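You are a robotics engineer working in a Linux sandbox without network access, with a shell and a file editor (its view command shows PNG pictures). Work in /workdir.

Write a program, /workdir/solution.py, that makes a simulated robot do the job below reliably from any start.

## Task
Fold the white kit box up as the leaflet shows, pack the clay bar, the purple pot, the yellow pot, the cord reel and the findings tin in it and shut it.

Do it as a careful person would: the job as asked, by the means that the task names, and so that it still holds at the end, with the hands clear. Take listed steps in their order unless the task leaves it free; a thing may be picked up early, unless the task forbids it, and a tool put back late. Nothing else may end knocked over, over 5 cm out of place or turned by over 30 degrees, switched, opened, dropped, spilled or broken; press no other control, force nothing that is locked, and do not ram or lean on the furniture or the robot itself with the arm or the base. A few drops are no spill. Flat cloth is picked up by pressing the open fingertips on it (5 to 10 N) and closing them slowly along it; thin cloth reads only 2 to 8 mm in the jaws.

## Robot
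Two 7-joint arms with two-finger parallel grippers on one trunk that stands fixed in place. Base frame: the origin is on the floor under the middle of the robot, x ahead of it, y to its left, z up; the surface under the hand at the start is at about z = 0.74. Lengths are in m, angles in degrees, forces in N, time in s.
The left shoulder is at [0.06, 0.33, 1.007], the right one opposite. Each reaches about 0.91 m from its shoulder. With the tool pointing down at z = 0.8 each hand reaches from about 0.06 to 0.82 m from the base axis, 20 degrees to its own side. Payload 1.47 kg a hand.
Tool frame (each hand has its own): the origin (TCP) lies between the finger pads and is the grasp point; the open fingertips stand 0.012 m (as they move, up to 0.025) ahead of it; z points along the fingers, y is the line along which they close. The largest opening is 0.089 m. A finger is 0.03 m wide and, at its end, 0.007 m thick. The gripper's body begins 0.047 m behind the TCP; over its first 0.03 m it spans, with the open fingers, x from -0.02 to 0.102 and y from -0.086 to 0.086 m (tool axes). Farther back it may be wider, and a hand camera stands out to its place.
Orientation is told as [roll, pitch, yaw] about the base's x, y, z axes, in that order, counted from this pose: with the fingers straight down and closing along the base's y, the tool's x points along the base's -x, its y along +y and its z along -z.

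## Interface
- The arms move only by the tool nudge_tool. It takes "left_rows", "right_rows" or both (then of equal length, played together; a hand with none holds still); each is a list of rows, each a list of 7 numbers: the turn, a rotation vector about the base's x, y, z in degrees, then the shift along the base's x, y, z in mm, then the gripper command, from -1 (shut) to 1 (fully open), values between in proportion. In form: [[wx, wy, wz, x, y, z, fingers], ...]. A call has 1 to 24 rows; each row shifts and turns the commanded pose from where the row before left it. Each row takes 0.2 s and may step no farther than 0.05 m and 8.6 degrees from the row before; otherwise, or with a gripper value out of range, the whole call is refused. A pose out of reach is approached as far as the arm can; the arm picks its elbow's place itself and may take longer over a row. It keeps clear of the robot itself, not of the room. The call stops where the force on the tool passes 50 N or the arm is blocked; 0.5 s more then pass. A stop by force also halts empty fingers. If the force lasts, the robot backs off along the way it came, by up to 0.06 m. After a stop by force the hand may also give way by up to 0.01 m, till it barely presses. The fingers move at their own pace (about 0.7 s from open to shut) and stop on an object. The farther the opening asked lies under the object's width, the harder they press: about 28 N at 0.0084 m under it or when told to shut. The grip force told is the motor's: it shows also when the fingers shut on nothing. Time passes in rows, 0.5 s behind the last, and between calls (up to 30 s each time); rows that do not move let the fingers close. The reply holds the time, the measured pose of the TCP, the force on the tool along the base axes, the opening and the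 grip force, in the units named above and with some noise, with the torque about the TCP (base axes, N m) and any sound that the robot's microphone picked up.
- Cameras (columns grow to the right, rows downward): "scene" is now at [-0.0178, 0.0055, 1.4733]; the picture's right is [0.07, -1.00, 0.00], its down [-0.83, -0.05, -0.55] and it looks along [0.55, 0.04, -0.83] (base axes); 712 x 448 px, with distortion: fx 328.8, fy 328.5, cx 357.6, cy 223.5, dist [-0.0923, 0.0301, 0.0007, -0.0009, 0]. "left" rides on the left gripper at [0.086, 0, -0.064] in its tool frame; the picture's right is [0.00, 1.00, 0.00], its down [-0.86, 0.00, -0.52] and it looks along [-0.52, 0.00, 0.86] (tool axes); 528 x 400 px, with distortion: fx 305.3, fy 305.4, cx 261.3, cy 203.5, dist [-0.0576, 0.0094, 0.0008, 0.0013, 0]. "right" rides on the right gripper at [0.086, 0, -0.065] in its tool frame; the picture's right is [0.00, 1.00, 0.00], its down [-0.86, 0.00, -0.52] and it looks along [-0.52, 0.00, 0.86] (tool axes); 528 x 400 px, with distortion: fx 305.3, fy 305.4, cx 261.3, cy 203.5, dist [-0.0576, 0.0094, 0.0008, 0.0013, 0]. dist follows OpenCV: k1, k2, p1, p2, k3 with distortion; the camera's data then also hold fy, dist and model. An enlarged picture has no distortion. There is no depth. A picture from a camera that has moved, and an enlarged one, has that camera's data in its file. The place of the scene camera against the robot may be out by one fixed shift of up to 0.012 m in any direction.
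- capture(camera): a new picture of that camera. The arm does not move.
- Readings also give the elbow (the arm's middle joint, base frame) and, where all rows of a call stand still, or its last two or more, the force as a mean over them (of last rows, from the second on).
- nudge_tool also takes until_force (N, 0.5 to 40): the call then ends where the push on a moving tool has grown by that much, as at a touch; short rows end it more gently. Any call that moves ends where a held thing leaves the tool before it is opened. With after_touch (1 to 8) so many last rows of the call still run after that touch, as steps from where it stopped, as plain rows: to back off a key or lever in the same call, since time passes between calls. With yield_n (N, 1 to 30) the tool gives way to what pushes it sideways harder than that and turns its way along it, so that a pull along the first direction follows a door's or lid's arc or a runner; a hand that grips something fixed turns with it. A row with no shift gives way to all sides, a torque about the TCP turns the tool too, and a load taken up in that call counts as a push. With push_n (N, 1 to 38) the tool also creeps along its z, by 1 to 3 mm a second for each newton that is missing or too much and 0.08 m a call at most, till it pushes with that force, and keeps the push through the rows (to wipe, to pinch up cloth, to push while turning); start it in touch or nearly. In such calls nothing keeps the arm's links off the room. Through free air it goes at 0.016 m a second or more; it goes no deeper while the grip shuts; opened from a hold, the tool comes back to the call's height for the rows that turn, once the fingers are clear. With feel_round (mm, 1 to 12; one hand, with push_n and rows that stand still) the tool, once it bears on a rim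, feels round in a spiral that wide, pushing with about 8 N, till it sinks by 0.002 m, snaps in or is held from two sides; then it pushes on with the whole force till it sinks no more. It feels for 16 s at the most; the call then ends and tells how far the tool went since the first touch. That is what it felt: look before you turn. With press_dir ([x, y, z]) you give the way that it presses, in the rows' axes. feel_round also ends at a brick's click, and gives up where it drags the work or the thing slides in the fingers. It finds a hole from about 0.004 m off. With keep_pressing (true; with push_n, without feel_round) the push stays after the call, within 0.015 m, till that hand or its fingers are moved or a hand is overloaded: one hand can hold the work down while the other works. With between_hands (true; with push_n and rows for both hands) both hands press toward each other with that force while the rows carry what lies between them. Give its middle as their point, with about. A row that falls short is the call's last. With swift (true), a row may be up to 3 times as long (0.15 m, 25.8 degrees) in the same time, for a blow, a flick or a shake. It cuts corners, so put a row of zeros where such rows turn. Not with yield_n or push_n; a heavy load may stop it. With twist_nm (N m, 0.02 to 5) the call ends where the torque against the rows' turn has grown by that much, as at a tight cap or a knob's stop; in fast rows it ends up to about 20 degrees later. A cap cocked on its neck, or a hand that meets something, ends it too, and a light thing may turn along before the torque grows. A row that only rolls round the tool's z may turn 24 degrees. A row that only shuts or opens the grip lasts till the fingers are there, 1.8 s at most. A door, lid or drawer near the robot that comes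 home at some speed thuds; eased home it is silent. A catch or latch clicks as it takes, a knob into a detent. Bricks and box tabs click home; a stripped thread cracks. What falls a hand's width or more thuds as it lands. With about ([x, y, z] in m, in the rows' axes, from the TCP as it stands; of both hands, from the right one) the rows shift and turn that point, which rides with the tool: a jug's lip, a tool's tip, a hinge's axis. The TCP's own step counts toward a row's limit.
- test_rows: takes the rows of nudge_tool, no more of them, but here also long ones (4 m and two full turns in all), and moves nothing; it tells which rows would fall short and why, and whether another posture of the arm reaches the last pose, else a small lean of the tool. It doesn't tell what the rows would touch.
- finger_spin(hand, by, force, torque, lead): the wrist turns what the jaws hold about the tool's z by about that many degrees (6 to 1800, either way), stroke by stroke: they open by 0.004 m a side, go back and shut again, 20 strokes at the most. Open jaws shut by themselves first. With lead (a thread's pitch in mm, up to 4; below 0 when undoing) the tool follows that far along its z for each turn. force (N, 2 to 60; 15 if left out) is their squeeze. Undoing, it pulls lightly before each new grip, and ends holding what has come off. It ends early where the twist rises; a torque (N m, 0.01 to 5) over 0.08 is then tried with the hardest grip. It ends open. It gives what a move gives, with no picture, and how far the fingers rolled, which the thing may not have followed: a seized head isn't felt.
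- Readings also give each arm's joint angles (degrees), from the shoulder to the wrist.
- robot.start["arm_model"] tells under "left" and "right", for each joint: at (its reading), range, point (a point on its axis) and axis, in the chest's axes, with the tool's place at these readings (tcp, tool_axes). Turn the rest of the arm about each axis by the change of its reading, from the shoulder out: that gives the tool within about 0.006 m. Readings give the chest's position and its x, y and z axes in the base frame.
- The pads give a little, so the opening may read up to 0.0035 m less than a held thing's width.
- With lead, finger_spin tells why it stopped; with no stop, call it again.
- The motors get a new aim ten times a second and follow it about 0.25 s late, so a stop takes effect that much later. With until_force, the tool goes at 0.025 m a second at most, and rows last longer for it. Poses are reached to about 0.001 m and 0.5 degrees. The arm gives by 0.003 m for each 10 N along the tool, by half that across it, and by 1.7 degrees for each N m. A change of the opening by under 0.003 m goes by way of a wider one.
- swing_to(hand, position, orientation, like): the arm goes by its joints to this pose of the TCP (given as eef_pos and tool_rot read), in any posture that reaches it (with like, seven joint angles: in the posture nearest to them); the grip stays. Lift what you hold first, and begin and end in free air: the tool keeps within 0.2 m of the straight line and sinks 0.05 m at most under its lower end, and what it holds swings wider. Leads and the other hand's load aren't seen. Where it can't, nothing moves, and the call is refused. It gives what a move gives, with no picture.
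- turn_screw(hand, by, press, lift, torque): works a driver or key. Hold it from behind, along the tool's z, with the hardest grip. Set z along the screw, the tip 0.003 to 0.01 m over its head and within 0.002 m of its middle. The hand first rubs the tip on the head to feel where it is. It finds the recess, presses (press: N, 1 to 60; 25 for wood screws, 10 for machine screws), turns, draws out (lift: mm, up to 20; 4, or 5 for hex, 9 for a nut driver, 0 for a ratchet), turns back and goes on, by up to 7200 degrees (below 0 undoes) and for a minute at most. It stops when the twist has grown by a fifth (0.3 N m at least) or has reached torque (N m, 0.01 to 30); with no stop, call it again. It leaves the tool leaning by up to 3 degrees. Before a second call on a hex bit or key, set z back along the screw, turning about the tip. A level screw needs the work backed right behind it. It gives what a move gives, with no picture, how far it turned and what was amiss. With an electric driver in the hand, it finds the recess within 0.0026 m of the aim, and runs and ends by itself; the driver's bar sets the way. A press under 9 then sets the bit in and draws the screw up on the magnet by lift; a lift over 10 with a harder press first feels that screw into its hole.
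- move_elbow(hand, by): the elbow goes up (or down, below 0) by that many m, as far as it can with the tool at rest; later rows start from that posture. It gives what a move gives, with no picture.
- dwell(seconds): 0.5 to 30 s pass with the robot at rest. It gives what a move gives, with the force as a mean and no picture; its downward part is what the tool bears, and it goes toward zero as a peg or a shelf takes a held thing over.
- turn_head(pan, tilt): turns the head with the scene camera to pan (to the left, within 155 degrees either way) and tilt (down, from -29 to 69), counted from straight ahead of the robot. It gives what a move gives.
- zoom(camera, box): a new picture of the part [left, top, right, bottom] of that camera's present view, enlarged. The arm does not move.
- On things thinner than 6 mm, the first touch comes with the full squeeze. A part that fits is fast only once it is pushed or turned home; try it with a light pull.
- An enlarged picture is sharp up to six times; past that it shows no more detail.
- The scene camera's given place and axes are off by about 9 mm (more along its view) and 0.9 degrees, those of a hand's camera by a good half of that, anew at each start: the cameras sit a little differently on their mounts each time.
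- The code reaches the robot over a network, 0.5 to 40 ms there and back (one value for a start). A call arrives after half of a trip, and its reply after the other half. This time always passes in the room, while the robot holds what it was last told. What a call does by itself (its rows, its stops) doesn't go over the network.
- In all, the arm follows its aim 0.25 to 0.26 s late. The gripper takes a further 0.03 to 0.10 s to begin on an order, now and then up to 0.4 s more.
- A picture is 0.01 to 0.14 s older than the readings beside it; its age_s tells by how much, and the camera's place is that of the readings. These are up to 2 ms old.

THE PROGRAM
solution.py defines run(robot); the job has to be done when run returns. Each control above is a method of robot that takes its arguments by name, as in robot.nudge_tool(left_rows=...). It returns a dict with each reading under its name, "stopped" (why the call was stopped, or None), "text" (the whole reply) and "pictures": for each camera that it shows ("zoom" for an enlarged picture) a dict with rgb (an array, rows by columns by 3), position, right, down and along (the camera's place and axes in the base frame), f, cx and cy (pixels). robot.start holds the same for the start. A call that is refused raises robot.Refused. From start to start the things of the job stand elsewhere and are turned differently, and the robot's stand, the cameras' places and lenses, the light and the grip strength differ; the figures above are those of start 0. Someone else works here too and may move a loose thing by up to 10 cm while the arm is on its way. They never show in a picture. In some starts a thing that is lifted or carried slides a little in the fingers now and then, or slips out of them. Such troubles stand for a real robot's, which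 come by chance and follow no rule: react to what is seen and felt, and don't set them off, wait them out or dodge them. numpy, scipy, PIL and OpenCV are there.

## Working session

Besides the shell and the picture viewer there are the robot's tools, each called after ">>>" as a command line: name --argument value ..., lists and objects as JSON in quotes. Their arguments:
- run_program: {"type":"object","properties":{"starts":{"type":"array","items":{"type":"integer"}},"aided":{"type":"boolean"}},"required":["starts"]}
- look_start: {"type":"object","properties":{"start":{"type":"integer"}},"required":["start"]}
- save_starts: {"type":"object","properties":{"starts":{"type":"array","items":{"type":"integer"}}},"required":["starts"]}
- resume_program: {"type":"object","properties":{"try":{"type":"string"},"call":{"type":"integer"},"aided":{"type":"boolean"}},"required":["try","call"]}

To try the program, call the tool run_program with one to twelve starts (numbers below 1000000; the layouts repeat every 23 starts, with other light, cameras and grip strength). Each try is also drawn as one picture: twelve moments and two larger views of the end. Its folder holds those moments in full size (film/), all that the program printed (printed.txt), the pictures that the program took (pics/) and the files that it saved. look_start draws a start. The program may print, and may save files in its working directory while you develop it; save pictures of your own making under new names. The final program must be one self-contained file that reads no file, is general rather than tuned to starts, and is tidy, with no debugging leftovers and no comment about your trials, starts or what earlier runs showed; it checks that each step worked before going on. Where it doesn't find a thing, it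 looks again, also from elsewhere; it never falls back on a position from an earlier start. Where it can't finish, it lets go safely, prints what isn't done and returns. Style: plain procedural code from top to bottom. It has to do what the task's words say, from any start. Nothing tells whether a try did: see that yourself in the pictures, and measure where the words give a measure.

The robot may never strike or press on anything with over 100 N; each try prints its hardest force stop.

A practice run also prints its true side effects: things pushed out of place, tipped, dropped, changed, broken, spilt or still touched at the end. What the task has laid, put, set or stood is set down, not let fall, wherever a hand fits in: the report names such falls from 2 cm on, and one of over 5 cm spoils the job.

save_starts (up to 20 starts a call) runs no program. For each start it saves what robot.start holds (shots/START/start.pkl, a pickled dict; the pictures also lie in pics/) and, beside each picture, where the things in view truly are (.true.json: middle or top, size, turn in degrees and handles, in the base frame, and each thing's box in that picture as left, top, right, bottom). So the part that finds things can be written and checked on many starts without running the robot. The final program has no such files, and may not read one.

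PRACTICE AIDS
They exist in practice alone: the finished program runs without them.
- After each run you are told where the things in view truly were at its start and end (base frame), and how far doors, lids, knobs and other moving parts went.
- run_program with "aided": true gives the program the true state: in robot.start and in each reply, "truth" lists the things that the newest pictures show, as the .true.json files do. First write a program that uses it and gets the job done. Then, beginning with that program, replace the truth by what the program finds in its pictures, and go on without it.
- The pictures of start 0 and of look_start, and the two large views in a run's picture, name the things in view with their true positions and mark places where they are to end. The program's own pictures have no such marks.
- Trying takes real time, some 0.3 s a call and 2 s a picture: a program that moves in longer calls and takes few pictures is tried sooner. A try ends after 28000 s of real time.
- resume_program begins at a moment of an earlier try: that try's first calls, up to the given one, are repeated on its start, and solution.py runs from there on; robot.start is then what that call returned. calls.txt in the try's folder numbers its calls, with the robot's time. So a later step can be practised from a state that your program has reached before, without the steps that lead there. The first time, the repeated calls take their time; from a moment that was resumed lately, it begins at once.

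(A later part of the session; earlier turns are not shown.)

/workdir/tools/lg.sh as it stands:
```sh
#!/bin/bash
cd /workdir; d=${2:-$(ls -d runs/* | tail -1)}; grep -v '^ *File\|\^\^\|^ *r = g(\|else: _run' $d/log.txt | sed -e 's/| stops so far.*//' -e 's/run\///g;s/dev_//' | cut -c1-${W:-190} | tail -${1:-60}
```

```bash
cd /workdir && sed -n 54,73p steps2.py; grep -B14 -A6 "pinch" runs/035_start1/log.txt | cut -c1-150 | head -50; for r in 030 031 032 033 034; do echo == $r; grep -E "IW" runs/${r}_*/log.txt | tail -5 | cut -c1-130; done
```

```text
def roll():
    h='right'
    Y=-20; o=(90,0,-15)
    P=lambda x,z,l=0:((x,Y,z+4),(90,l,-15))
    go(h,*[P(x,z) for x,z in ((-170,58),(-140,58),(-120,68),(-100,74),(-80,74))],step=10,tag='up')
    go(h,*[P(x,z) for x,z in ((-66,72),(-56,66),(-50,58),(-46,50),(-42,43),(-40,36),(-41,29),(-43,22),(-44,17))],step=8,tag='roll')
    wait(6,hands=[h])
    go(h,P(-36,24),P(-33,40),P(-38,60),P(-50,90),step=10,tag='rel'); wait(2); cap(h); mark('rolled')
def pinch():
    h='right'; Y=-20
    P=lambda x,z,l=0:((x,Y,z+4),(90,l,-15))
    go(h,(*P(-68,90,-25),0.25),P(-68,90,-25),P(-68,90,-25),tag='open')
    for x,z,l in ((-68,55,-25),(-68,45,-25),(-69,38,-22),(-70,31,-17),(-71,25,-10),(-72,20,-5),(-73,14,0)):
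        go(h,P(x,z,l),step=8,tag=f'f{x},{z}')
    cap(h)
    for g in (-0.1,-0.3,-0.5,-0.7,-1): go(h,(*P(-73,14),g),P(-73,14),P(-73,14),tag=f'g{g}')
    cap(h)
    rel(h,(0,0,0),3,g=-0.3,tag='open')
    go(h,P(-73,80),tag='out'); rel('left',(0,0,60),3,tag='out')
    cap(h)
== 030
[221] roll: R[-39.2 -18.6 26. ] f[3.3 1. 4.7] LB88 RB92 FW89 WT85 IW66 box[5 -1 1] y-92 t0
[231] rel: R[-53.4 -20.7 90.5] f[0.3 -0.8 0.4] FW50 WT51 IW37 
[237] f-68,55: R[-70.4 -19.2 59.7] f[-5.5 -0.8 6.8] w56 FW42 WT78 IW44 
[238] f-68,45: R[-67.7 -19.7 49.8] f[-2.7 1.4 4.1] w57 LB94 RB100 FW44 IW43 box[12 -1 1] y-91 t0
[241] f-71,25: R[-69.6 -20.2 28.9] f[1.2 5. 8.2] w59 LB90 RB99 WT76 IW45 box[9 -5 1] y-89 t0
== 031
[236] push: R[-50.9 -18.3 27. ] f[10.2 0.9 -3. ] FW89 IW83 
[237] push: R[-51. -18.4 27.3] f[14.5 0.4 -4.1] IW84 
[238] push: R[-51. -18. 28.2] f[17.2 0.6 -4. ] WT81 IW86 
[239] off: R[-43. -16.9 27.7] f[0.4 0.4 0.9] FW88 WT76 IW69 
[240] off: R[-43.9 -17.6 97.6] f[0.4 -0.4 -0.4] LS73 RS74 RF86 FW50 WT47 IW46 
== 032
[242] push: R[-55.3 -16.2 17.8] f[20.8 2. -6.4] FW90 IW106 box[-1 -1 3] y-94 t1
[242] push: R[-56.9 -16.8 18.4] f[21.8 2.8 -5.8] WT70 IW108 
[244] push: R[-58.7 -17.4 17.9] f[25. 4.3 -8. ] IW110 box[-3 -2 2] y-94 t0
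[246] off: R[-56.6 -15.8 15.8] f[3.3 1.2 -1.2] LS88 IW105 BW0 
[247] off: R[-57.8 -14.9 84.9] f[0. 0. 0.9] LS75 RS75 LF86 RF86 FW51 WT45 IW61 
== 033
[242] s: L[66.8 15.2 6. ] f[-15.3 3.9 34.9] R[-53.7 -17.4 17.9] f[21.2 4.3 -5.2] LS88 RS88 LF90 RF90 LB79 RB86 FW90 WT70 IW106 BW1
[243] down: R[-54.7 -17.1 15.9] f[19.5 4. -5.9] IW107 
== 034
[250] s: L[67. 14.8 6. ] f[-13.5 2.6 33.6] R[-52.2 -18.9 73. ] f[0.5 0.3 0.6] LS88 RS88 LF90 RF90 LB79 RB86 FW90 WT70 IW107 box[0 
[251] over: R[-71.7 -20.6 78.8] f[-0.3 -0. 0.1] w31 LS78 RS78 LF86 RF86 FW54 WT45 IW62 
[252] in: R[-64.5 -18.2 57.8] f[-0.2 0.1 2.4] w36 LS82 RS82 LF97 RF95 FW48 WT57 IW58 box[3 0 1] y-94 t0 STOP stopped in row 2 (rig
```

```bash
cd /workdir && cut -c1-140 runs/035_start1/log.txt | head -32; sed -n '/^def run/,$p' runs/035_start1/solution.py | cut -c1-200; echo; cut -c1-140 runs/034_start1/log.txt | head -12;  sed -n '/^def run/,$p' runs/034_start1/solution.py | cut -c1-200
```

```text
[244] s: L[66.7 14.8 6.2] f[-19.2 1.6 36.4] R[-55.4 -18.5 17.8] f[28. 5.9 -7.9] LS88 RS88 LF90 RF90 LB79 RB86 FW90 WT69 IW110 box[0 0 2] y-9
[245] down: R[-56.4 -18.4 16.5] f[25.9 5. -6.7] 
[89.9, 69.4, 110.2]
[246] down: R[-56.4 -18.4 16.5] f[26.6 3.9 -2.9] 
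[89.9, 69.4, 110.1]
[247] down: R[-56.5 -18.4 16.5] f[26.3 2.9 1. ] 
[89.9, 69.6, 110.0]
[248] down: R[-56.6 -18.4 16.4] f[27.7 2.5 2.9] 
[89.8, 70.0, 109.6]
[249] down: R[-56.6 -18.3 16.3] f[26.7 0.4 7.5] WT71 IW108 
[89.8, 71.2, 108.5]
[250] down: R[-56.7 -18.2 16.1] f[27.3 -0.8 9.8] WT73 IW107 
[89.7, 72.9, 106.9]
[251] down: R[-56.7 -18. 16.2] f[26.1 -0.8 14.2] WT75 IW105 
[89.7, 75.1, 104.9]
[252] down: R[-56.9 -18. 15.7] f[26. -4.7 19.4] WT79 IW102 
[89.5, 78.6, 101.5]
[253] off: R[-56.9 -17.7 14.3] f[4.2 -1.1 12.1] WT80 IW100 | heard: click, click
[255] off: R[-58.4 -17.6 77.1] f[0.2 -0.9 0.5] 
[260] wait: box[2 0 1] y-95 t0
def run(robot):
    init(robot); snap(); h='right'; show('s')
    for k in range(8):
        r=rel(h,(0,0,-2),2,tag='down',push_n=28,press_dir=W((-1,0,0))); N=S['now']; print([N[k]['now'] for k in ('front wall','wall top','inner wall')])
        if 'click' in r['text']: break
    cap(h)
    rel(h,(20,0,8),3,tag='off'); rel(h,(0,0,70),3,tag='off'); wait(5); cap(h)

[250] s: L[67. 14.8 6. ] f[-13.5 2.6 33.6] R[-52.2 -18.9 73. ] f[0.5 0.3 0.6] LS88 RS88 LF90 RF90 LB79 RB86 FW90 WT70 IW107 box[0 0 1] y-94 
[251] over: R[-71.7 -20.6 78.8] f[-0.3 -0. 0.1] w31 LS78 RS78 LF86 RF86 FW54 WT45 IW62 
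[252] in: R[-64.5 -18.2 57.8] f[-0.2 0.1 2.4] w36 LS82 RS82 LF97 RF95 FW48 WT57 IW58 box[3 0 1] y-94 t0 STOP stopped in row 2 (right hand): 
def run(robot):
    init(robot); snap(); h='right'; show('s')
    o=(90,0,-15)
    go(h,((-72,-20,80),o,-0.3),((-72,-20,80),),((-72,-20,80),),tag='over')
    go(h,((-72,-20,22),o),tag='in'); cap(h)
    rel(h,(0,0,0),1,g=-1,tag='shut'); cap(h)
    for k in range(6):
        r=rel(h,(0,0,-1.5),2,tag='down')
        if 'click' in r['text']: break
    cap(h)
    rel(h,(0,0,0),3,g=-0.3,tag='open'); rel(h,(0,0,70),3,tag='off'); cap(h)
```

```bash
cd /workdir && W=260 tools/lg.sh 900 runs/065_start22 | sed -n '/>> place_box tray/,$p' | grep -E "best_pose|slide_box|>>|out of reach|limit|raise_front" | cut -c1-260 | head -30
```

```text
>> place_box tray at call 68
 best_pose [538.4 -291.4 9.8] -> [448.4 -221.4 21.8]
74 [148] slide_box/travel/move: L[-0.2 110.1 66.3] f[0.8 0.1 1.1] w40 
76 [150] place_box/slide_box/move: L[0.7 96.3 23.7] f[0.2 -0. -0.2] w40 
77 [151] place_box/slide_box/shift: L[0.8 95.9 20.6] f[0.7 -0. -0.9] w3 
78 [154] place_box/slide_box/move: L[-96.8 179.3 21.2] f[0.1 -0.2 -0.5] w3 off[-76 87 12 0] 
79 [156] place_box/slide_box/shift: L[0.5 96.9 23.2] f[-0.1 -1. 0.2] w40 off[1 1 0 0] 
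80 [157] place_box/slide_box/shift: L[0.3 113.7 80. ] f[0.3 -0.3 0.1] w40 
>> fold_side right at call 83
>> fold_ears right at call 104
>> fold_ears left at call 126
>> raise_front at call 148
162 [330] attempt/raise_front/move: (l[1 4 25]) R[-202.6 2. 54.7] f[-0.3 -0.7 0.7] off[1 0 -1 0] ELBOW-566 J[48.0, -115.5, -81.1] | right hand out of reach, approached as far as the arm can: row 10 (row 10: joint 2, 4 at its end (1 is at the shoulder); short b
PRINT Trouble in raise_front: a place was out of reach
183 [370] attempt/raise_front/move: (l[0 4 23]) R[-201.1 0.2 53.8] f[0.4 0.3 -0.4] off[1 0 -1 0] ELBOW-559 J[46.6, -115.3, -82.0] | right hand out of reach, approached as far as the arm can: row 10 (row 10: joint 2, 4 at its end (1 is at the shoulder); short b
PRINT Trouble in raise_front: a place was out of reach
204 [411] attempt/raise_front/move: (l[-2 5 25]) R[-201.9 -0.5 51.7] f[-0.8 0.3 -0.1] off[1 -1 -1 0] ELBOW-558 J[46.4, -115.3, -82.9] | right hand out of reach, approached as far as the arm can: row 10 (row 10: joint 2, 4 at its end (1 is at the shoulder); sho
PRINT Trouble in raise_front: a place was out of reach
235 [465] <genexpr>/lift_edge/shift: R[-186.3 0.7 0.2] f[-1.2 0.5 3. ] STOP stopped in row 3 (right hand): the force on the tool passed its limit at 50 N (the readings are from after the stop); the commanded pose is now the measured one
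PRINT Trouble in raise_front: stopped in row 3 (right hand): the force on the tool passed its limit at 50 N (the readings are from after the stop); the commanded pose is now the measured one
248 [494] <genexpr>/lift_edge/shift: R[-185.5 -0.7 0.5] f[-0.9 -0.1 1.8] ELBOW-346 J[12.5, -16.1, -10.6] STOP stopped in row 3 (right hand): the force on the tool passed its limit at 50 N (the readings are from after the stop); the commanded pose is now the me
PRINT Trouble in raise_front: stopped in row 3 (right hand): the force on the tool passed its limit at 50 N (the readings are from after the stop); the commanded pose is now the measured one
>> back_off at call 248
```

```bash
cd /workdir && ls && wc -l src/*.py && cat src/p1.py
```

```text
lib0.py
lib1.py
lib2.py
main.py
pics
prog.py
runs
shots
solution.py
src
start0
steps1.py
steps2.py
tools
view
  116 src/dev.py
  227 src/p1.py
  383 src/p2.py
  164 src/p3.py
  105 src/p4.py
  199 src/p5.py
   49 src/p6.py
  227 src/p7.py
   47 src/p8.py
   81 src/p9.py
 1598 total
"""Fold the kit box, pack the five things in it and shut it.

Lengths are in mm, angles in degrees, forces in N. Unless a name says "world", places are in the box's frame:
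the origin is on the table under the middle of the box's floor, x runs toward the lid and y to the left.
A hand's place is that of its fingertips. Its turn is (azimuth of its camera, lean toward +x, lean toward +y).
"""
import cv2
import numpy as np
from scipy.optimize import least_squares
from scipy.spatial.transform import Rotation

UP = np.array([0.0, 0.0, 1.0])
TOOL_DOWN = np.diag([-1.0, 1.0, -1.0])
SIGN = {"left": 1, "right": -1}
OTHER = {"left": "right", "right": "left"}
ELBOW_UP = [0, -20, 10, 115, 0, 85, 10]
WRIST_REACH = 625

S = {}  # the robot, its last readings and all that has been found out so far


# ---------------------------------------------------------------- geometry

def sind(angle):
    return np.sin(np.radians(angle))


def cosd(angle):
    return np.cos(np.radians(angle))


def bearing(v):
    return np.degrees(np.arctan2(v[1], v[0]))


def wrapped(angle):
    return (angle + 180) % 360 - 180


def rotation(vector):
    return Rotation.from_rotvec(np.radians(vector)).as_matrix()


def about_z(angle):
    c, s = cosd(angle), sind(angle)
    return np.array([[c, -s, 0], [s, c, 0], [0, 0, 1]])


def to_world(points, box=None):
    x, y, yaw = S["box"] if box is None else box
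    return np.asarray(points, float) @ about_z(yaw).T + (x, y, S["table"])


def to_box(points, box=None):
    x, y, yaw = S["box"] if box is None else box
    return (np.asarray(points, float) - (x, y, S["table"])) @ about_z(yaw)


def world_way(vector):
    return (about_z(S["box"][2]) @ np.asarray(vector, float)).tolist()


def tool_axes(turn):
    return rotation([-turn[2], turn[1], 0]) @ about_z(turn[0] - 180) @ TOOL_DOWN


def tool_turn(axes):
    back = -axes[:, 2]
    lean = back[:2] / (np.hypot(*back[:2]) + 1e-12) * np.degrees(np.arccos(min(back[2], 1)))
    return np.array([bearing(rotation([lean[1], -lean[0], 0]) @ axes[:, 0]), *lean])


def tip_ahead(grip):
    return np.interp(grip, [-1, -0.5, 0, 0.5, 1], [24, 23.3, 21.5, 17.5, 11])


def shoulder(hand, box=None):
    """The hand's shoulder in the frame of the box, or of each of several poses of it."""
    x, y, yaw = np.transpose(S["box"] if box is None else box)
    x, y = 60 - x, 330 * SIGN[hand] - y
    return np.stack([x * cosd(yaw) + y * sind(yaw), y * cosd(yaw) - x * sind(yaw), 0 * x + 1007 - S["table"]], -1)


def stretch(hand, place, turn, box=None):
    """How much farther from the shoulder the wrist would be than is comfortable."""
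    along = tool_axes(turn)[:, 2]
    arm = shoulder(hand, box) - (np.asarray(place, float) - 271 * along)
    return np.hypot(arm @ along, np.linalg.norm(np.cross(arm, along), axis=-1) - 76) - WRIST_REACH


def within_reach(hand, place, turn):
    """The turn, leant toward the shoulder as far as the place demands."""
    turn = np.array(turn, float)
    home = (shoulder(hand) - place)[:2]
    for _ in range(50):
        if stretch(hand, place, turn) <= 0:
            break
        turn[1:] += home / np.linalg.norm(home)
    return turn


# ---------------------------------------------------------------- moving

def opening(hand):
    return S["now"][hand + "_width"] * 1000


def world_tool(hand):
    """The tool's origin and axes in the world."""
    axes = Rotation.from_euler("xyz", S["now"][hand + "_tool_rot"], degrees=True).as_matrix() @ TOOL_DOWN
    return np.array(S["now"][hand + "_eef_pos"]) * 1000, axes


def tip(hand):
    origin, axes = world_tool(hand)
    return to_box(origin + axes[:, 2] * tip_ahead(opening(hand) / 44.5 - 1))


def turn_of(hand):
    return tool_turn(about_z(-S["box"][2]) @ world_tool(hand)[1])


def lowest_corner(hand):
    """How far a corner of the shut, leaning fingers lies under the middle of their tips."""
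    return abs(world_tool(hand)[1][2, :2]) @ (15.5, 6.2)


def force(hand):
    return about_z(-S["box"][2]) @ S["now"][hand + "_contact_force"]


def pause(seconds):
    S["now"] = S["robot"].dwell(seconds=seconds)


def play(rows, **options):
    """Play rows for one or both hands. Tells whether they ended at a touch."""
    if "press_dir" in options:
        options["press_dir"] = world_way(options["press_dir"])
    for first in range(0, len(next(iter(rows.values()))), 24):
        part = {hand + "_rows": [world_way(row[:3]) + world_way(row[3:6]) + [float(row[6])]
                                 for row in rows[hand][first:first + 24]] for hand in rows}
        reply = S["now"] = S["robot"].nudge_tool(**part, **options)
        S["clicks"] += reply["text"].count("click")
        if reply["stopped"] and "as much as was asked" in reply["stopped"]:
            return True
        if reply["stopped"]:
            raise RuntimeError(reply["stopped"])
        if "out of reach" in reply["text"]:
            raise RuntimeError("a place was out of reach")
    return False


def shift(hand, way, rows=1, grip=None, **options):
    """Shift the hand from where it was last told to be."""
    if grip is not None:
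        S["grip"][hand] = grip
    return play({hand: [[0, 0, 0, *np.divide(way, rows), S["grip"][hand]]] * rows}, **options)


def move(hand, *path, grip=None, step=40, **options):
    """Move through places (x, y, z), each of which may be followed by a turn. The camera never passes the arm."""
    if grip is not None:
        S["grip"][hand] = grip
    grip = S["grip"][hand]
    place, turn = tip(hand), turn_of(hand)
    home = bearing(shoulder(hand) - place)
    turn[0] = home + (turn[0] - home) % 360
    ahead, axes = tip_ahead(opening(hand) / 44.5 - 1), tool_axes(turn)
    origin = place - axes[:, 2] * ahead
    rows = []
    for point in path:
        goal = np.array(point[:3], float)
        aim = within_reach(hand, goal, point[3:] if len(point) > 3 else turn)
        home += wrapped(bearing(shoulder(hand) - goal) - home)
        aim[0] = home + (aim[0] - home) % 360
        swing = np.linalg.norm(aim - turn)
        length = np.linalg.norm(goal - place) + abs(tip_ahead(grip) - ahead) / 2 + 4
        count = int(np.ceil(max(length / step, swing / 8)))
        for part in np.arange(1, count + 1) / count:
            new_axes = tool_axes(turn + (aim - turn) * part)
            new_origin = place + (goal - place) * part - new_axes[:, 2] * (ahead + (tip_ahead(grip) - ahead) * part)
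            spin = Rotation.from_matrix(new_axes @ axes.T).as_rotvec(degrees=True)
            rows.append([*spin, *(new_origin - origin), grip])
            origin, axes = new_origin, new_axes
        place, turn, ahead = goal, aim, tip_ahead(grip)
    return play({hand: rows}, **options)


def travel(hand, place, turn, grip=-1, height=85):
    """Go up, across and down to a place. An elbow that has wandered sideways is first brought back."""
    x, y, z = tip(hand)
    above = (x, y, max(z, height))
    across = (place[0], place[1], max(place[2], height))
    joints = np.array(S["now"][hand + "_joint angles"])
    wandered = abs(joints[0] - joints[2]) > 32
    if z < height - 5 and (wandered or grip != S["grip"][hand]):
        move(hand, above)
    if wandered:
        joints[[0, 2]] = (joints[0] + joints[2]) / 2
        S["now"] = S["robot"].swing_to(hand=hand, position=S["now"][hand + "_eef_pos"],
                                       orientation=S["now"][hand + "_tool_rot"], like=joints.tolist())
    move(hand, above, above, (*across, *turn), across, place, grip=grip)


def park(hand):
    """Raise the hand in front of its shoulder, where it hides nothing."""
    y = 300 if hand == "left" else min(S["box"][1], 0) - 300
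    travel(hand, to_box((430, y, 1080)), (-S["box"][2], 0, 0), height=150)


def stand_by(hand, height=110):
    """Wait beside the box, out of the head's line of sight and so far out that the elbow stays over the shoulder."""
    place = S["box"][:2] + about_z(bearing(S["box"]))[:2, 1] * 215 * SIGN[hand]
    while hand == "right" and np.linalg.norm(place - (60, -330)) < 430:
        place *= 1.02
    travel(hand, to_box((*place, S["table"] + 170)), (-S["box"][2], 0, 0), height=height)


def raise_arms():
    """Bring both arms high over the table, with their elbows up."""
    for hand, s in SIGN.items():
        x, y, z = tip(hand)
        move(hand, (x, y, z + 20), (max(x, 430), s * min(s * y, 290), 370), grip=-1)
    for hand, s in SIGN.items():
        S["now"] = S["robot"].swing_to(hand=hand, position=[0.43, 0.3 * s, 1.12], orientation=[0, 0, 180],
                                       like=ELBOW_UP)
```

```bash
cd /workdir && cat src/p2.py src/p3.py
```

```text
# ---------------------------------------------------------------- the card

def mirrored(half):
    return half + [(x, -y) for x, y in reversed(half)]


def ring(outline, spacing=20):
    corners = np.array(outline, float)
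    return np.concatenate([np.linspace(a, b, int(np.linalg.norm(b - a) / spacing) + 1, endpoint=False)
                           for a, b in zip(corners, np.roll(corners, -1, 0))])


def cut_card():
    """Each panel as it lies flat: what it hangs on, a point of its crease, the way out from there, its outline."""
    panels = {
        "floor": (None, (0, 0), (1, 0), mirrored([(-76.6, 89), (76.6, 89)])),
        "front": ("floor", (-76.6, 0), (-1, 0), mirrored([(-125.8, 90.5), (-76.6, 90.5)])),
        "rim": ("front", (-125.8, 0), (-1, 0), mirrored([(-132.6, 86), (-125.8, 86)])),
        "inner": ("rim", (-132.6, 0), (-1, 0), mirrored([(-179.5, 31), (-182.5, 33), (-182.5, 65), (-179.5, 67),
                                                         (-179.5, 83.3), (-132.6, 86)])),
        "back": ("floor", (76.6, 0), (1, 0), mirrored([(76.6, 89.5), (125.8, 89.5)])),
        "lid": ("back", (125.8, 0), (1, 0), mirrored([(125.8, 84.5), (268, 84.5)])),
        "flap": ("lid", (268, 0), (1, 0), mirrored([(268, 80), (308, 69)])),
    }
    for side, s in SIGN.items():
        for name, parent, crease, way, outline in (
                ("side", "floor", (0, 89), (0, s), [(-73.3, 89), (-73.3, 138.2), (73.3, 138.2), (73.3, 89)]),
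                ("front ear", side + " side", (-73.3, 0), (-1, 0),
                 [(-73.3, 92), (-133, 92), (-133, 126.5), (-113, 136.5), (-73.3, 136.5)]),
                ("back ear", side + " side", (73.3, 0), (1, 0),
                 [(73.3, 92), (129.5, 92), (129.5, 126.5), (109.5, 136.5), (73.3, 136.5)]),
                ("wing", "lid", (0, 84.5), (0, s),
                 [(131.5, 84.5), (137, 98.5), (148.5, 109.5), (161, 118), (178, 125.7), (246, 125.7), (263, 84.5)])):
            panels[side + " " + name] = (parent, (crease[0], s * crease[1]), way, [(x, s * y) for x, y in outline])
    return panels


PANELS = cut_card()


def inside(outline, points):
    """Which of the points lie within the outline."""
    x, y = points[..., 0], points[..., 1]
    odd = np.zeros(x.shape, bool)
    for (x0, y0), (x1, y1) in zip(outline, outline[1:] + outline[:1]):
        if y0 != y1:
            odd ^= ((y0 > y) != (y1 > y)) & (x < x0 + (y - y0) * (x1 - x0) / (y1 - y0))
    return odd


def edge_marks(name):
    """Points along a flat panel's cut edges, and the way out of the card at each."""
    outline = PANELS[name][3]
    points, ways = [], []
    for a, b in zip(np.array(outline), np.roll(outline, -1, 0)):
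        length = np.linalg.norm(b - a)
        out = np.array([b[1] - a[1], a[0] - b[0]]) / length
        if inside(outline, (a + b) / 2 + out / 2):
            out = -out
        for along in np.arange(2 + (length - 4) % 4 / 2, length - 1.9, 4):
            point = a + (b - a) * along / length
            if not any(inside(other[3], point + out / 2) for other in PANELS.values()):
                points.append([*point, 0])
                ways.append([*out, 0])
    return np.array(points).reshape(-1, 3), np.array(ways).reshape(-1, 3)


MARKS = {name: edge_marks(name) for name in PANELS}
BROWS = {"rim": -125.7, "lid": 268.5}  # creases that show as an edge once the panel has been turned face down


def panel_frames(folds):
    """For each panel, the turn and shift that take it from flat to folded."""
    frames = {}
    for name, (parent, crease, way, _) in PANELS.items():
        axes, origin = frames.get(parent, (np.eye(3), np.zeros(3)))
        fold = rotation(np.array([way[1], -way[0], 0]) * folds[name])
        pivot = np.array([*crease, 1.5])
        frames[name] = (axes @ fold, origin + axes @ (pivot - fold @ pivot))
    return frames


# ---------------------------------------------------------------- pictures

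def arm_shapes():
    """Both arms as rods (one end, the other, radius) in the world."""
    rods = []
    for hand in SIGN:
        origin, axes = world_tool(hand)
        x, y, z = axes.T
        wide = opening(hand) / 2
        elbow = np.array(S["now"][hand + "_elbow"]) * 1000
        rods += [(hand, origin + 22 * z + s * wide * y, origin - 30 * z + s * wide * y, 22) for s in (1, -1)]
        rods += [(hand, origin - 45 * z - (25 + wide) * y, origin - 45 * z + (25 + wide) * y, 32),
                 (hand, origin - 70 * z, origin - 70 * z + 85 * x, 35), (hand, origin - 90 * z, origin - 260 * z, 68),
                 (None, origin - 270 * z, elbow, 95), (None, elbow, np.array([60, 330 * SIGN[hand], 1007]), 80)]
    return rods


def as_view(picture, camera):
    rods = [rod[1:] for rod in arm_shapes() if rod[0] != camera]
    if camera in SIGN:
        rods += [rod[1:] for rod in arm_shapes() if rod[0] == camera][:2]
    return {"camera": camera, "rgb": np.asarray(picture["rgb"], np.float32), "arms": rods,
            "origin": np.array(picture["position"]) * 1000,
            "axes": np.array([picture["right"], picture["down"], picture["along"]]).T,
            "focus": np.array([picture["f"], picture.get("fy", picture["f"])]),
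            "middle": np.array([picture["cx"], picture["cy"]]), "lens": picture.get("dist", [0] * 5)}


def capture(camera):
    return as_view(S["robot"].capture(camera=camera)["pictures"][camera], camera)


def zoom(world_points):
    """An enlarged picture from the head that takes in these points."""
    pixels = project(S["overview"], world_points)
    height, width = S["overview"]["rgb"].shape[:2]
    low, high = pixels.min(0), pixels.max(0)
    half = np.array([width, height]) / 2 * np.clip(np.max((high - low) / (width, height)), 1 / 6, 1)
    middle = np.clip((low + high) / 2, half, (width, height) - half)
    box = [int(v) for v in (*(middle - half), *(middle + half))]
    return as_view(S["robot"].zoom(camera="scene", box=box)["pictures"]["zoom"], "scene")


def eye(view):
    """The camera's place and axes in the world, corrected for how it sits on its mount."""
    error = S["mount"][view["camera"]]
    return view["origin"] + view["axes"] @ error[:3], view["axes"] @ rotation(error[3:])


def project(view, world_points):
    origin, axes = eye(view)
    local = (world_points - origin) @ axes
    x, y = (np.clip(local[..., k] / np.maximum(local[..., 2], 1), -1.6, 1.6) for k in (0, 1))
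    k1, k2, p1, p2, k3 = view["lens"]
    r2 = x * x + y * y
    scale = 1 + r2 * (k1 + r2 * (k2 + r2 * k3))
    bent = np.stack([x * scale + 2 * p1 * x * y + p2 * (r2 + 2 * x * x),
                     y * scale + 2 * p2 * x * y + p1 * (r2 + 2 * y * y)], -1)
    return bent * view["focus"] + view["middle"]


def sample(image, pixels):
    u, v = pixels[..., 0].astype(np.float32), pixels[..., 1].astype(np.float32)
    return cv2.remap(image, u, v, cv2.INTER_LINEAR, borderMode=cv2.BORDER_REPLICATE)


def in_sight(view, world_points):
    """Which points are in the picture and not behind an arm."""
    origin = eye(view)[0]
    pixels = project(view, world_points)
    free = np.all((pixels > 4) & (pixels < np.array(view["rgb"].shape[1::-1]) - 5), -1)
    rays = world_points - origin
    rays = rays / np.linalg.norm(rays, axis=-1, keepdims=True)
    for a, b, radius in view["arms"]:
        for part in np.linspace(0, 1, int(2 * np.linalg.norm(b - a) / radius) + 2):
            ball = a + (b - a) * part - origin
            along = np.maximum(rays @ ball, 0)
            free &= ball @ ball - along ** 2 > radius ** 2
    return free


def level_grid(centre, half, size, height):
    """World points on a level square, x along the columns and y along the rows."""
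    steps = np.arange(-round(half / size), round(half / size) + 1) * size
    x, y = np.meshgrid(centre[0] + steps, centre[1] + steps)
    return np.stack([x, y, np.full(x.shape, S["table"] + height)], -1)


def from_above(view, grid):
    """The picture laid onto a level grid."""
    pixels = project(view, grid)
    middle = len(grid) // 2
    blur = 0.4 * np.linalg.norm(pixels[middle, middle + 1] - pixels[middle, middle])
    return sample(cv2.GaussianBlur(view["rgb"], (0, 0), max(blur, 0.3)), pixels)


# ---------------------------------------------------------------- seeing the box

def card_edges(view, names, box, folds):
    """Where the camera sees these panels' cut edges: each a point, one 1 mm to its darker side and one 1 mm on.

    A panel that lies shows its outline against the table. One that stands shows the dark band of the cut itself.
    """
    frames = panel_frames(folds)
    camera = to_box(eye(view)[0], box)
    marks = []
    for name in names:
        axes, origin = frames[name]
        points, ways = MARKS[name]
        borders = [(points + 3 * UP, ways, ways)]
        if axes[2, 2] < 0.9:
            shown = ways @ axes.T @ camera > 0.3 * np.linalg.norm(camera)
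            borders = [(points[shown], ways[shown], UP), (points[shown] + 3 * UP, ways[shown], -UP)]
        if axes[2, 2] < -0.5 and name in BROWS:
            out = np.tile([1.0, 0, 0], (40, 1))
            borders = [(np.linspace((BROWS[name], -78, 0), (BROWS[name], 78, 0), 40), out, out)]
        for at, out, dark in borders:
            marks += list(np.stack([at, at + dark, at + np.cross(UP, out), at + 3 * out], 1) @ axes.T + origin)
    marks = np.array(marks).reshape(-1, 4, 3)
    points = marks[:, 0]
    rays = (camera - points) / np.linalg.norm(camera - points, axis=1, keepdims=True)
    seen = in_sight(view, to_world(points, box))
    for name, (axes, origin) in frames.items():
        start, way = (points - origin) @ axes, rays @ axes
        far = (1.5 - start[:, 2]) / np.where(abs(way[:, 2]) < 1e-6, 1e-6, way[:, 2])
        seen &= ~((far > 1) & inside(PANELS[name][3], start + way * far[:, None]))
        beside = (marks[:, 3] - origin) @ axes
        seen &= ~((abs(beside[:, 2] - 1.5) < 2.5) & inside(PANELS[name][3], beside))
    return marks[seen, :3]


def find_edges(view, world_marks, span):
    """Near each mark, where the picture falls from light to dark: that pixel, mm per pixel outward, the contrast."""
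    pixels = project(view, world_marks)
    along = pixels[:, 2] - pixels[:, 0]
    along /= np.linalg.norm(along, axis=1, keepdims=True)
    out = along[:, ::-1] * (1, -1)
    out *= np.where(np.sum(out * (pixels[:, 1] - pixels[:, 0]), 1, keepdims=True) < 0, -1, 1)
    scale = view["focus"][0] / np.linalg.norm(world_marks[:, 0] - eye(view)[0], axis=1, keepdims=True)
    offsets = np.arange(-span - 2.5, span + 2.6, 0.25)
    line = pixels[:, :1] + (out * scale)[:, None] * offsets[:, None]
    blue = np.ascontiguousarray(view["rgb"][..., 2])
    profile = sum(sample(blue, line + (along * scale * k)[:, None]) for k in (-1.3, 0, 1.3)) / 3
    profile = cv2.GaussianBlur(profile, (9, 1), 1.5)
    fall = (profile[:, :-8] - profile[:, 8:])[:, 5:-5]
    fall = fall / (np.maximum(profile[:, :-8], profile[:, 8:])[:, 5:-5].max(1, keepdims=True) + 20)
    offsets = offsets[9:-9]
    peak = np.argmax((fall * (1 - 0.4 * (offsets / span) ** 2))[:, 1:-1], 1) + 1
    before, at, after = (fall[np.arange(len(fall)), peak + k] for k in (-1, 0, 1))
    found = offsets[peak] + np.clip(0.125 * (after - before) / np.maximum(2 * at - before - after, 1e-6), -0.25, 0.25)
    return pixels[:, 0] + out * scale * found[:, None], out / scale, at


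def match_edges(view, names, box, span):
    marks = card_edges(view, names, box, S["folds"])
    if len(marks) < 10:
        raise RuntimeError("the box is hidden")
    pixels, out, contrast = find_edges(view, to_world(marks, box), span)
    clear = contrast > 0.08
    return marks[clear, 0], pixels[clear], out[clear]


def misfit(view, match, box):
    points, pixels, out = match
    return np.sum((project(view, to_world(points, box)) - pixels) * out, 1)


def fit_box(view, names, box, spans):
    """The box's pose laid onto the picture's edges, and the share of the edges in sight that agree with it."""
    start = np.array(box, float)
    for span in spans:
        match = match_edges(view, names, box, span)
        box = least_squares(lambda pose: np.r_[misfit(view, match, pose), 0.1 * (pose - start)], box,
                            loss="cauchy", f_scale=span / 5).x
    return box, np.sum(abs(misfit(view, match, box)) < 1) / len(card_edges(view, names, box, S["folds"]))


def search_box(view, names, centre, reach, yaws, size):
    """How well the box can explain the picture's edges within reach of a centre, and the pose that does so."""
    grid = level_grid(centre, reach + 345, size, 3)
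    blue = cv2.GaussianBlur(np.log(from_above(view, grid)[..., 2] + 12), (0, 0), 1.2)
    slope = np.stack(np.gradient(blue)[::-1], -1)
    slope *= in_sight(view, grid)[..., None] / (np.linalg.norm(slope, axis=-1, keepdims=True) + 0.05)
    slope = cv2.GaussianBlur(slope.astype(np.float32), (0, 0), 1)
    camera, half = eye(view)[0], round(345 / size)
    best = (-1, None)
    for yaw in yaws:
        box = (centre[0], centre[1], yaw)
        rays = to_world(card_edges({**view, "arms": []}, names, box, S["folds"]), box) - camera
        flat = (camera + rays * (grid[0, 0, 2] - camera[2]) / rays[..., 2:])[..., :2] - centre[:2]
        inward = (flat[:, 2] - flat[:, 0])[:, ::-1] * (1, -1)
        inward *= (np.sign(np.sum(inward * (flat[:, 0] - flat[:, 1]), 1)) / np.linalg.norm(inward, axis=1))[:, None]
        cells = np.clip(np.round(flat[:, 0] / size).astype(int) + half, 0, 2 * half)
        shape = np.zeros((2 * half + 1, 2 * half + 1, 2), np.float32)
        np.add.at(shape, (cells[:, 1], cells[:, 0]), inward / max(len(cells), 1))
        _, score, _, (column, row) = cv2.minMaxLoc(cv2.matchTemplate(slope, shape, cv2.TM_CCORR))
        if score > best[0]:
            best = (score, np.array([*grid[row + half, column + half, :2], yaw]))
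    return best


def box_points():
    """Points along all edges and creases of the box as it is folded now."""
    rings = {name: ring(panel[3], 8) for name, panel in PANELS.items()}
    return np.concatenate([np.c_[rings[name], np.full(len(rings[name]), 1.5)] @ axes.T + origin
                           for name, (axes, origin) in panel_frames(S["folds"]).items()])


def box_picture(margin=25):
    points = to_world(box_points())
    return zoom(np.concatenate([points + margin * way for way in np.r_[np.eye(3), -np.eye(3)]]))


def family(name):
    """A panel and all that hang on it."""
    return [name] + [member for child in PANELS if PANELS[child][0] == name for member in family(child)]


def measure_fold(view, name, angles, names, **others):
    """Find the angle of a panel's crease at which the named panels' edges fit the picture best. Gives that fit."""
    def fit(angle):
        marks = to_world(card_edges(view, names, S["box"], {**S["folds"], **others, name: angle}))
        if len(marks) < 3:
            return 0
        pixels, out, contrast = find_edges(view, marks, 2.5)
        error = np.sum((project(view, marks[:, 0]) - pixels) * out, 1)
        return np.sum(np.clip(contrast, 0, 0.25) * np.exp(-0.5 * error ** 2)) / (len(marks) + 10)

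    rough = max(angles, key=fit)
    S["folds"][name] = max(rough + np.arange(-2, 2.1, 0.5), key=fit)
    return fit(S["folds"][name])


def look():
    """Find the box again by its steady panels, near where it was or else farther off. Gives the picture."""
    view = box_picture()
    box, share = fit_box(view, S["steady"], S["box"], (7, 4, 2))
    if share < 0.6:
        view = box_picture(130)
        rough = search_box(view, S["steady"], S["box"], 130, S["box"][2] + np.arange(-45, 46, 3), 4)[1]
        rough = search_box(view, S["steady"], rough, 10, rough[2] + np.arange(-3, 3.1, 1), 2)[1]
        other, other_share = fit_box(view, S["steady"], rough, (5, 3, 2))
        if other_share > share + 0.1:
            box, share = other, other_share
    if share < 0.4:
        raise RuntimeError("the box was lost from sight")
    S["box"] = box
    return view


def calibrate(views):
    """Find the flat card's pose and how each camera sits on its mount. Gives the pose that each picture shows."""
    def misfits(guess):
        S["box"] = guess[:3]
        S["mount"].update(zip(S["mount"], guess[3:].reshape(-1, 6)))
        belief = guess[3:].reshape(-1, 6) / (20, 20, 20, 2, 2, 2)
        return np.concatenate([misfit(view, match, S["box"]) for view, match in zip(views, matches)] + list(belief))

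    poses = [search_box(view, PANELS, S["box"], 55, S["box"][2] + np.arange(-5, 5.1, 1), 2.5)[1] for view in views]
    guess = np.r_[S["box"], np.zeros(18)]
    for spans in ((10, 7), (7, 4), (5, 3), (5, 3, 2)):
        matches = [match_edges(view, PANELS, fit_box(view, PANELS, pose, spans)[0], spans[-1])
                   for view, pose in zip(views, poses)]
        guess = least_squares(misfits, guess, loss="soft_l1", x_scale="jac").x
        misfits(guess)
        poses = [S["box"]] * len(views)
    return np.array([fit_box(view, PANELS, S["box"], (7, 4, 2))[0] for view in views])


def find_box():
    """Look round for the flat card, feel how high the table is and fix the card's pose from several sides."""
    S["mount"] = {camera: np.zeros(6) for camera in ("scene", *SIGN)}
    for pan, tilt in ((-5, 52), (-45, 50), (35, 50), (-5, 35)):
        S["now"] = S["robot"].turn_head(pan=pan, tilt=tilt)
        score, S["box"] = search_box(capture("scene"), PANELS, np.array([550, 9.0 * pan]), 400, range(-180, 180, 4), 5)
        if score > 0.35:
            break
    else:
        raise RuntimeError("the flat box was not found")
    S["now"] = S["robot"].turn_head(pan=bearing(S["box"]) - 8, tilt=52)
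    park("right")
    S["overview"] = capture("scene")
    views = [box_picture(50)]
    for hand in SIGN:
        for ahead, aside, swing in ((-70, 0, 90), (90, 0, 90), (10, -30, -90)):
            place = about_z(bearing(S["box"]) - S["box"][2]) @ (ahead, aside * SIGN[hand], 210)
            travel(hand, place, (swing * -SIGN[hand] - S["box"][2], 0, 0), grip=1)
            pause(0.5)
            views.append(capture(hand))
        if hand == min(SIGN, key=lambda hand: stretch(hand, (0, 0, 0), (0, 0, 0))):
            travel(hand, (0, 0, 25), (0, 0, 0))
            if not shift(hand, (0, 0, -45), 20, until_force=3):
                raise RuntimeError("the table was not felt")
            S["table"] += tip(hand)[2] - lowest_corner(hand) - 3.2
        park(hand)
    views.append(box_picture(50))
    poses = calibrate(views)
    if np.abs(poses - S["box"]).max() > 6 or min(fit_box(views[k], PANELS, S["box"], (2,))[1] for k in (0, -1)) < 0.6:
        raise RuntimeError("the pictures of the flat box do not agree")


# ---------------------------------------------------------------- seeing the things

WOOD, CARD = (165, 128, 78), (115, 110, 92)
THINGS = {  # length, width, height; size of the patch on top; colours of patch, top and side (None: a mirror)
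    "clay bar": ((70, 28, 22), (44, 27), (190, 178, 152), (190, 160, 92), (105, 82, 42)),
    "findings tin": ((44, 44, 20), (35, 35), (178, 165, 148), (190, 183, 165), None),
    "cord reel": ((40, 40, 24), (30, 30), (58, 110, 68), (175, 152, 105), (22, 48, 26)),
    "purple pot": ((39, 39, 25), (33, 33), (102, 76, 135), (42, 32, 32), (52, 38, 55)),
    "yellow pot": ((39, 39, 25), (33, 33), (205, 158, 28), (45, 35, 22), (80, 60, 25)),
}
LOOKALIKE = {"clay bar": "findings tin", "findings tin": "clay bar"}


def tones(rgb):
    """Brightness and two hues, in which light and colour cast are mere offsets."""
    red, green, blue = np.moveaxis(np.log(np.asarray(rgb, np.float32) + 20), -1, 0)
    return np.stack([0.7 * green, 2.5 * (red - green), 1.5 * (blue - green)], -1).astype(np.float32)


def likeness(name, yaw, slant, ground, size):
    """How a thing looks on a level grid at the height of its top, seen at a slant."""
    (length, width, height), patch, patch_colour, top_colour, side_colour = THINGS[name]
    steps = np.arange(-round((length / 2 + 9) / size), round((length / 2 + 9) / size) + 1) * size
    grid = np.stack(np.meshgrid(steps, steps), -1)
    image = np.zeros((*grid.shape[:2], 3)) + ground
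    side_colour = side_colour or np.multiply(ground, 0.6)
    layers = [(slant * drop, (length, width), side_colour) for drop in np.linspace(height, 0, 8)]
    for middle, extent, colour in layers + [(0, (length, width), top_colour), (0, patch, patch_colour)]:
        local = abs((grid - middle) @ about_z(yaw)[:2, :2])
        if length == width:
            outside = np.linalg.norm(local, axis=-1) - extent[0] / 2
        else:
            outside = np.max(local - np.divide(extent, 2), -1)
        image += (colour - image) * np.clip(0.5 - outside / size, 0, 1)[..., None]
    return tones(cv2.GaussianBlur(image, (0, 0), 0.8))


def thing_scores(view, name, centre, reach, size):
    """Over a level grid round a world point: how well the thing fits at each place, and at which yaw."""
    length, width, height = THINGS[name][0]
    ground, floor = (CARD, 3) if in_tray(centre) else (WOOD, 0)
    rim = round((length / 2 + 9) / size)
    grid = level_grid(centre, (round(reach / size) + rim) * size, size, floor + height)
    image = tones(cv2.GaussianBlur(from_above(view, grid), (0, 0), 0.6))
    window = (2 * rim + 1,) * 2
    spread = np.sum(cv2.blur(image ** 2, window) - cv2.blur(image, window) ** 2, -1)[rim:-rim, rim:-rim]
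    grid = grid[rim:-rim, rim:-rim]
    ray = eye(view)[0] - grid[len(grid) // 2, len(grid) // 2]
    yaws = np.arange(0, 180, 4 * size) if length != width else np.zeros(1)
    scores = []
    for yaw in yaws:
        shape = likeness(name, yaw, ray[:2] / (ray[2] + height), ground, size)
        shape -= shape.mean((0, 1))
        strength = np.sum(np.mean(shape ** 2, (0, 1)))
        overlap = cv2.matchTemplate(image, shape, cv2.TM_CCORR) / np.prod(window)
        scores.append(overlap / np.sqrt(strength * np.maximum(spread, 0.4 * strength)))
    return grid, np.max(scores, 0) * in_sight(view, grid), yaws[np.argmax(scores, 0)]


def spot(view, name, centre, reach, size):
    """The thing's best place and yaw in the world within reach of a point, and how well it fits there."""
    grid, scores, yaws = thing_scores(view, name, centre, reach, size)
    if name in LOOKALIKE:
        rival = thing_scores(view, LOOKALIKE[name], centre, reach, size)[1].astype(np.float32)
        scores *= scores > cv2.dilate(rival, np.ones((round(50 / size) | 1,) * 2))
    best = np.unravel_index(np.argmax(scores), scores.shape)
    return np.array([*grid[best][:2], yaws[best]]), scores[best]


def in_tray(world_point):
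    return S["folds"]["front"] > 80 and np.all(abs(to_box((*world_point[:2], 0))[:2]) < (75, 88))


def see_thing(name, centre, reach, view=None, sure=0.6):
    """Look closely for a thing near a world point. Tells whether it is there."""
    view = view or zoom(level_grid(centre, reach + 45, reach + 45, 12).reshape(-1, 3))
    place, score = spot(view, name, centre, reach, 2)
    if score > sure:
        S["things"][name] = spot(view, name, place, 4, 0.8)[0]
    return score > sure


def see_from_head(name):
    """Look for a thing where it last was, then in the tray, then all over the table."""
    if name in S["things"] and see_thing(name, S["things"][name], 60):
        return True
    if in_tray(S["box"]) and see_thing(name, S["box"], 75):
        return True
    place, score = spot(capture("scene"), name, S["box"][:2] + (130, -80), 460, 3)
    return score > 0.45 and see_thing(name, place, 30)


def see_from_hand(name, place):
    """Look for a thing with a hand's camera, from high over a place."""
    hand = min(SIGN, key=lambda hand: stretch(hand, place, (0, 0, 0)))
    travel(hand, place + 220 * UP, (-90 * SIGN[hand] - S["box"][2], 0, 0), grip=1, height=220)
    pause(0.5)
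    view = capture(hand)
    stand_by(hand, 220)
    place, score = spot(view, name, to_world(place), 170, 3)
    return score > 0.45 and see_thing(name, place, 20, view)


def find_thing(name):
    if see_from_head(name):
        return
    places = [to_box((*S["things"].pop(name)[:2], S["table"]))] if name in S["things"] else []
    places += [np.array([x, y, 0.0]) for x, y in ((0, 0), (60, -190), (300, -170), (340, 20), (200, 190), (-60, 190))]
    if not any(see_from_hand(name, place) for place in places if charted("ledge", to_world(place)) > -60):
        raise RuntimeError(f"the {name} was not found")


def distance_to(cells):
    return 4 * cv2.distanceTransform(np.uint8(cells == 0), cv2.DIST_L2, 5)


def chart_table(view):
    """Map the way to the table's edge, the way to whatever else stands on it, and how high that may rise."""
    grid = level_grid(S["box"][:2] + (60, -40), 560, 4, 0)
    tone = tones(from_above(view, grid))
    local, seen = to_box(grid), in_sight(view, grid)
    card = np.any([inside(panel[3], local) for panel in PANELS.values()], 0)
    from_card = distance_to(card)
    round_card = tone[(from_card > 12) & (from_card < 60) & seen]
    wood = np.median(round_card[round_card[:, 0] > np.median(round_card[:, 0])], 0)
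    white = np.median(tone[card & seen], 0)
    woody = (tone[..., 1:] - white[1:]) @ (wood - white)[1:] / np.sum((wood - white)[1:] ** 2)
    bare = np.uint8(seen & (woody > 0.55) & (tone[..., 0] > wood[0] - 0.45))
    bare = cv2.morphologyEx(bare, cv2.MORPH_OPEN, np.ones((2, 2))) > 0
    parts = cv2.connectedComponents(np.uint8(bare | (from_card < 12)))[1]
    top = np.zeros(bare.shape, np.uint8)
    cv2.fillConvexPoly(top, cv2.convexHull(cv2.findNonZero(np.uint8(bare & (parts == np.median(parts[card]))))), 1)
    ledge = distance_to(top == 0) - distance_to(top)
    known = from_card < 12
    for name, height in ((name, height) for name in S["things"] for height in (0, 25)):
        known |= gap_to(name, grid + (eye(view)[0] - grid) * height / (eye(view)[0][2] - S["table"])) < 14
    pale = (tone[..., 0] > wood[0] - 0.2) & (woody < 0.4)
    clutter = seen & ~bare & ~known & ((ledge > 20) | (ledge > -80) & pale)
    room = distance_to(cv2.morphologyEx(np.uint8(clutter), cv2.MORPH_OPEN, np.ones((4, 4))))
    S["chart"] = {"corner": grid[0, 0, :2], "ledge": ledge, "room": room,
                  "rise": 1.5 * (distance_to(bare | known) - room)}


def charted(kind, world_points):
    chart = S["chart"][kind]
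    cells = np.clip(np.round((world_points[..., :2] - S["chart"]["corner"]) / 4).astype(int), 0, len(chart) - 1)
    return chart[cells[..., 1], cells[..., 0]]


def gap_to(name, world_points):
    """How far the points are from a thing's outline."""
    (length, width, _), (x, y, yaw) = THINGS[name][0], S["things"][name]
    local = abs((world_points[..., :2] - (x, y)) @ about_z(yaw)[:2, :2])
    if length == width:
        return np.linalg.norm(local, axis=-1) - length / 2
    return np.linalg.norm(np.maximum(local - (length / 2, width / 2), 0), axis=-1)


def survey():
    for name in THINGS:
        see_from_head(name)
    chart_table(capture("scene"))
```

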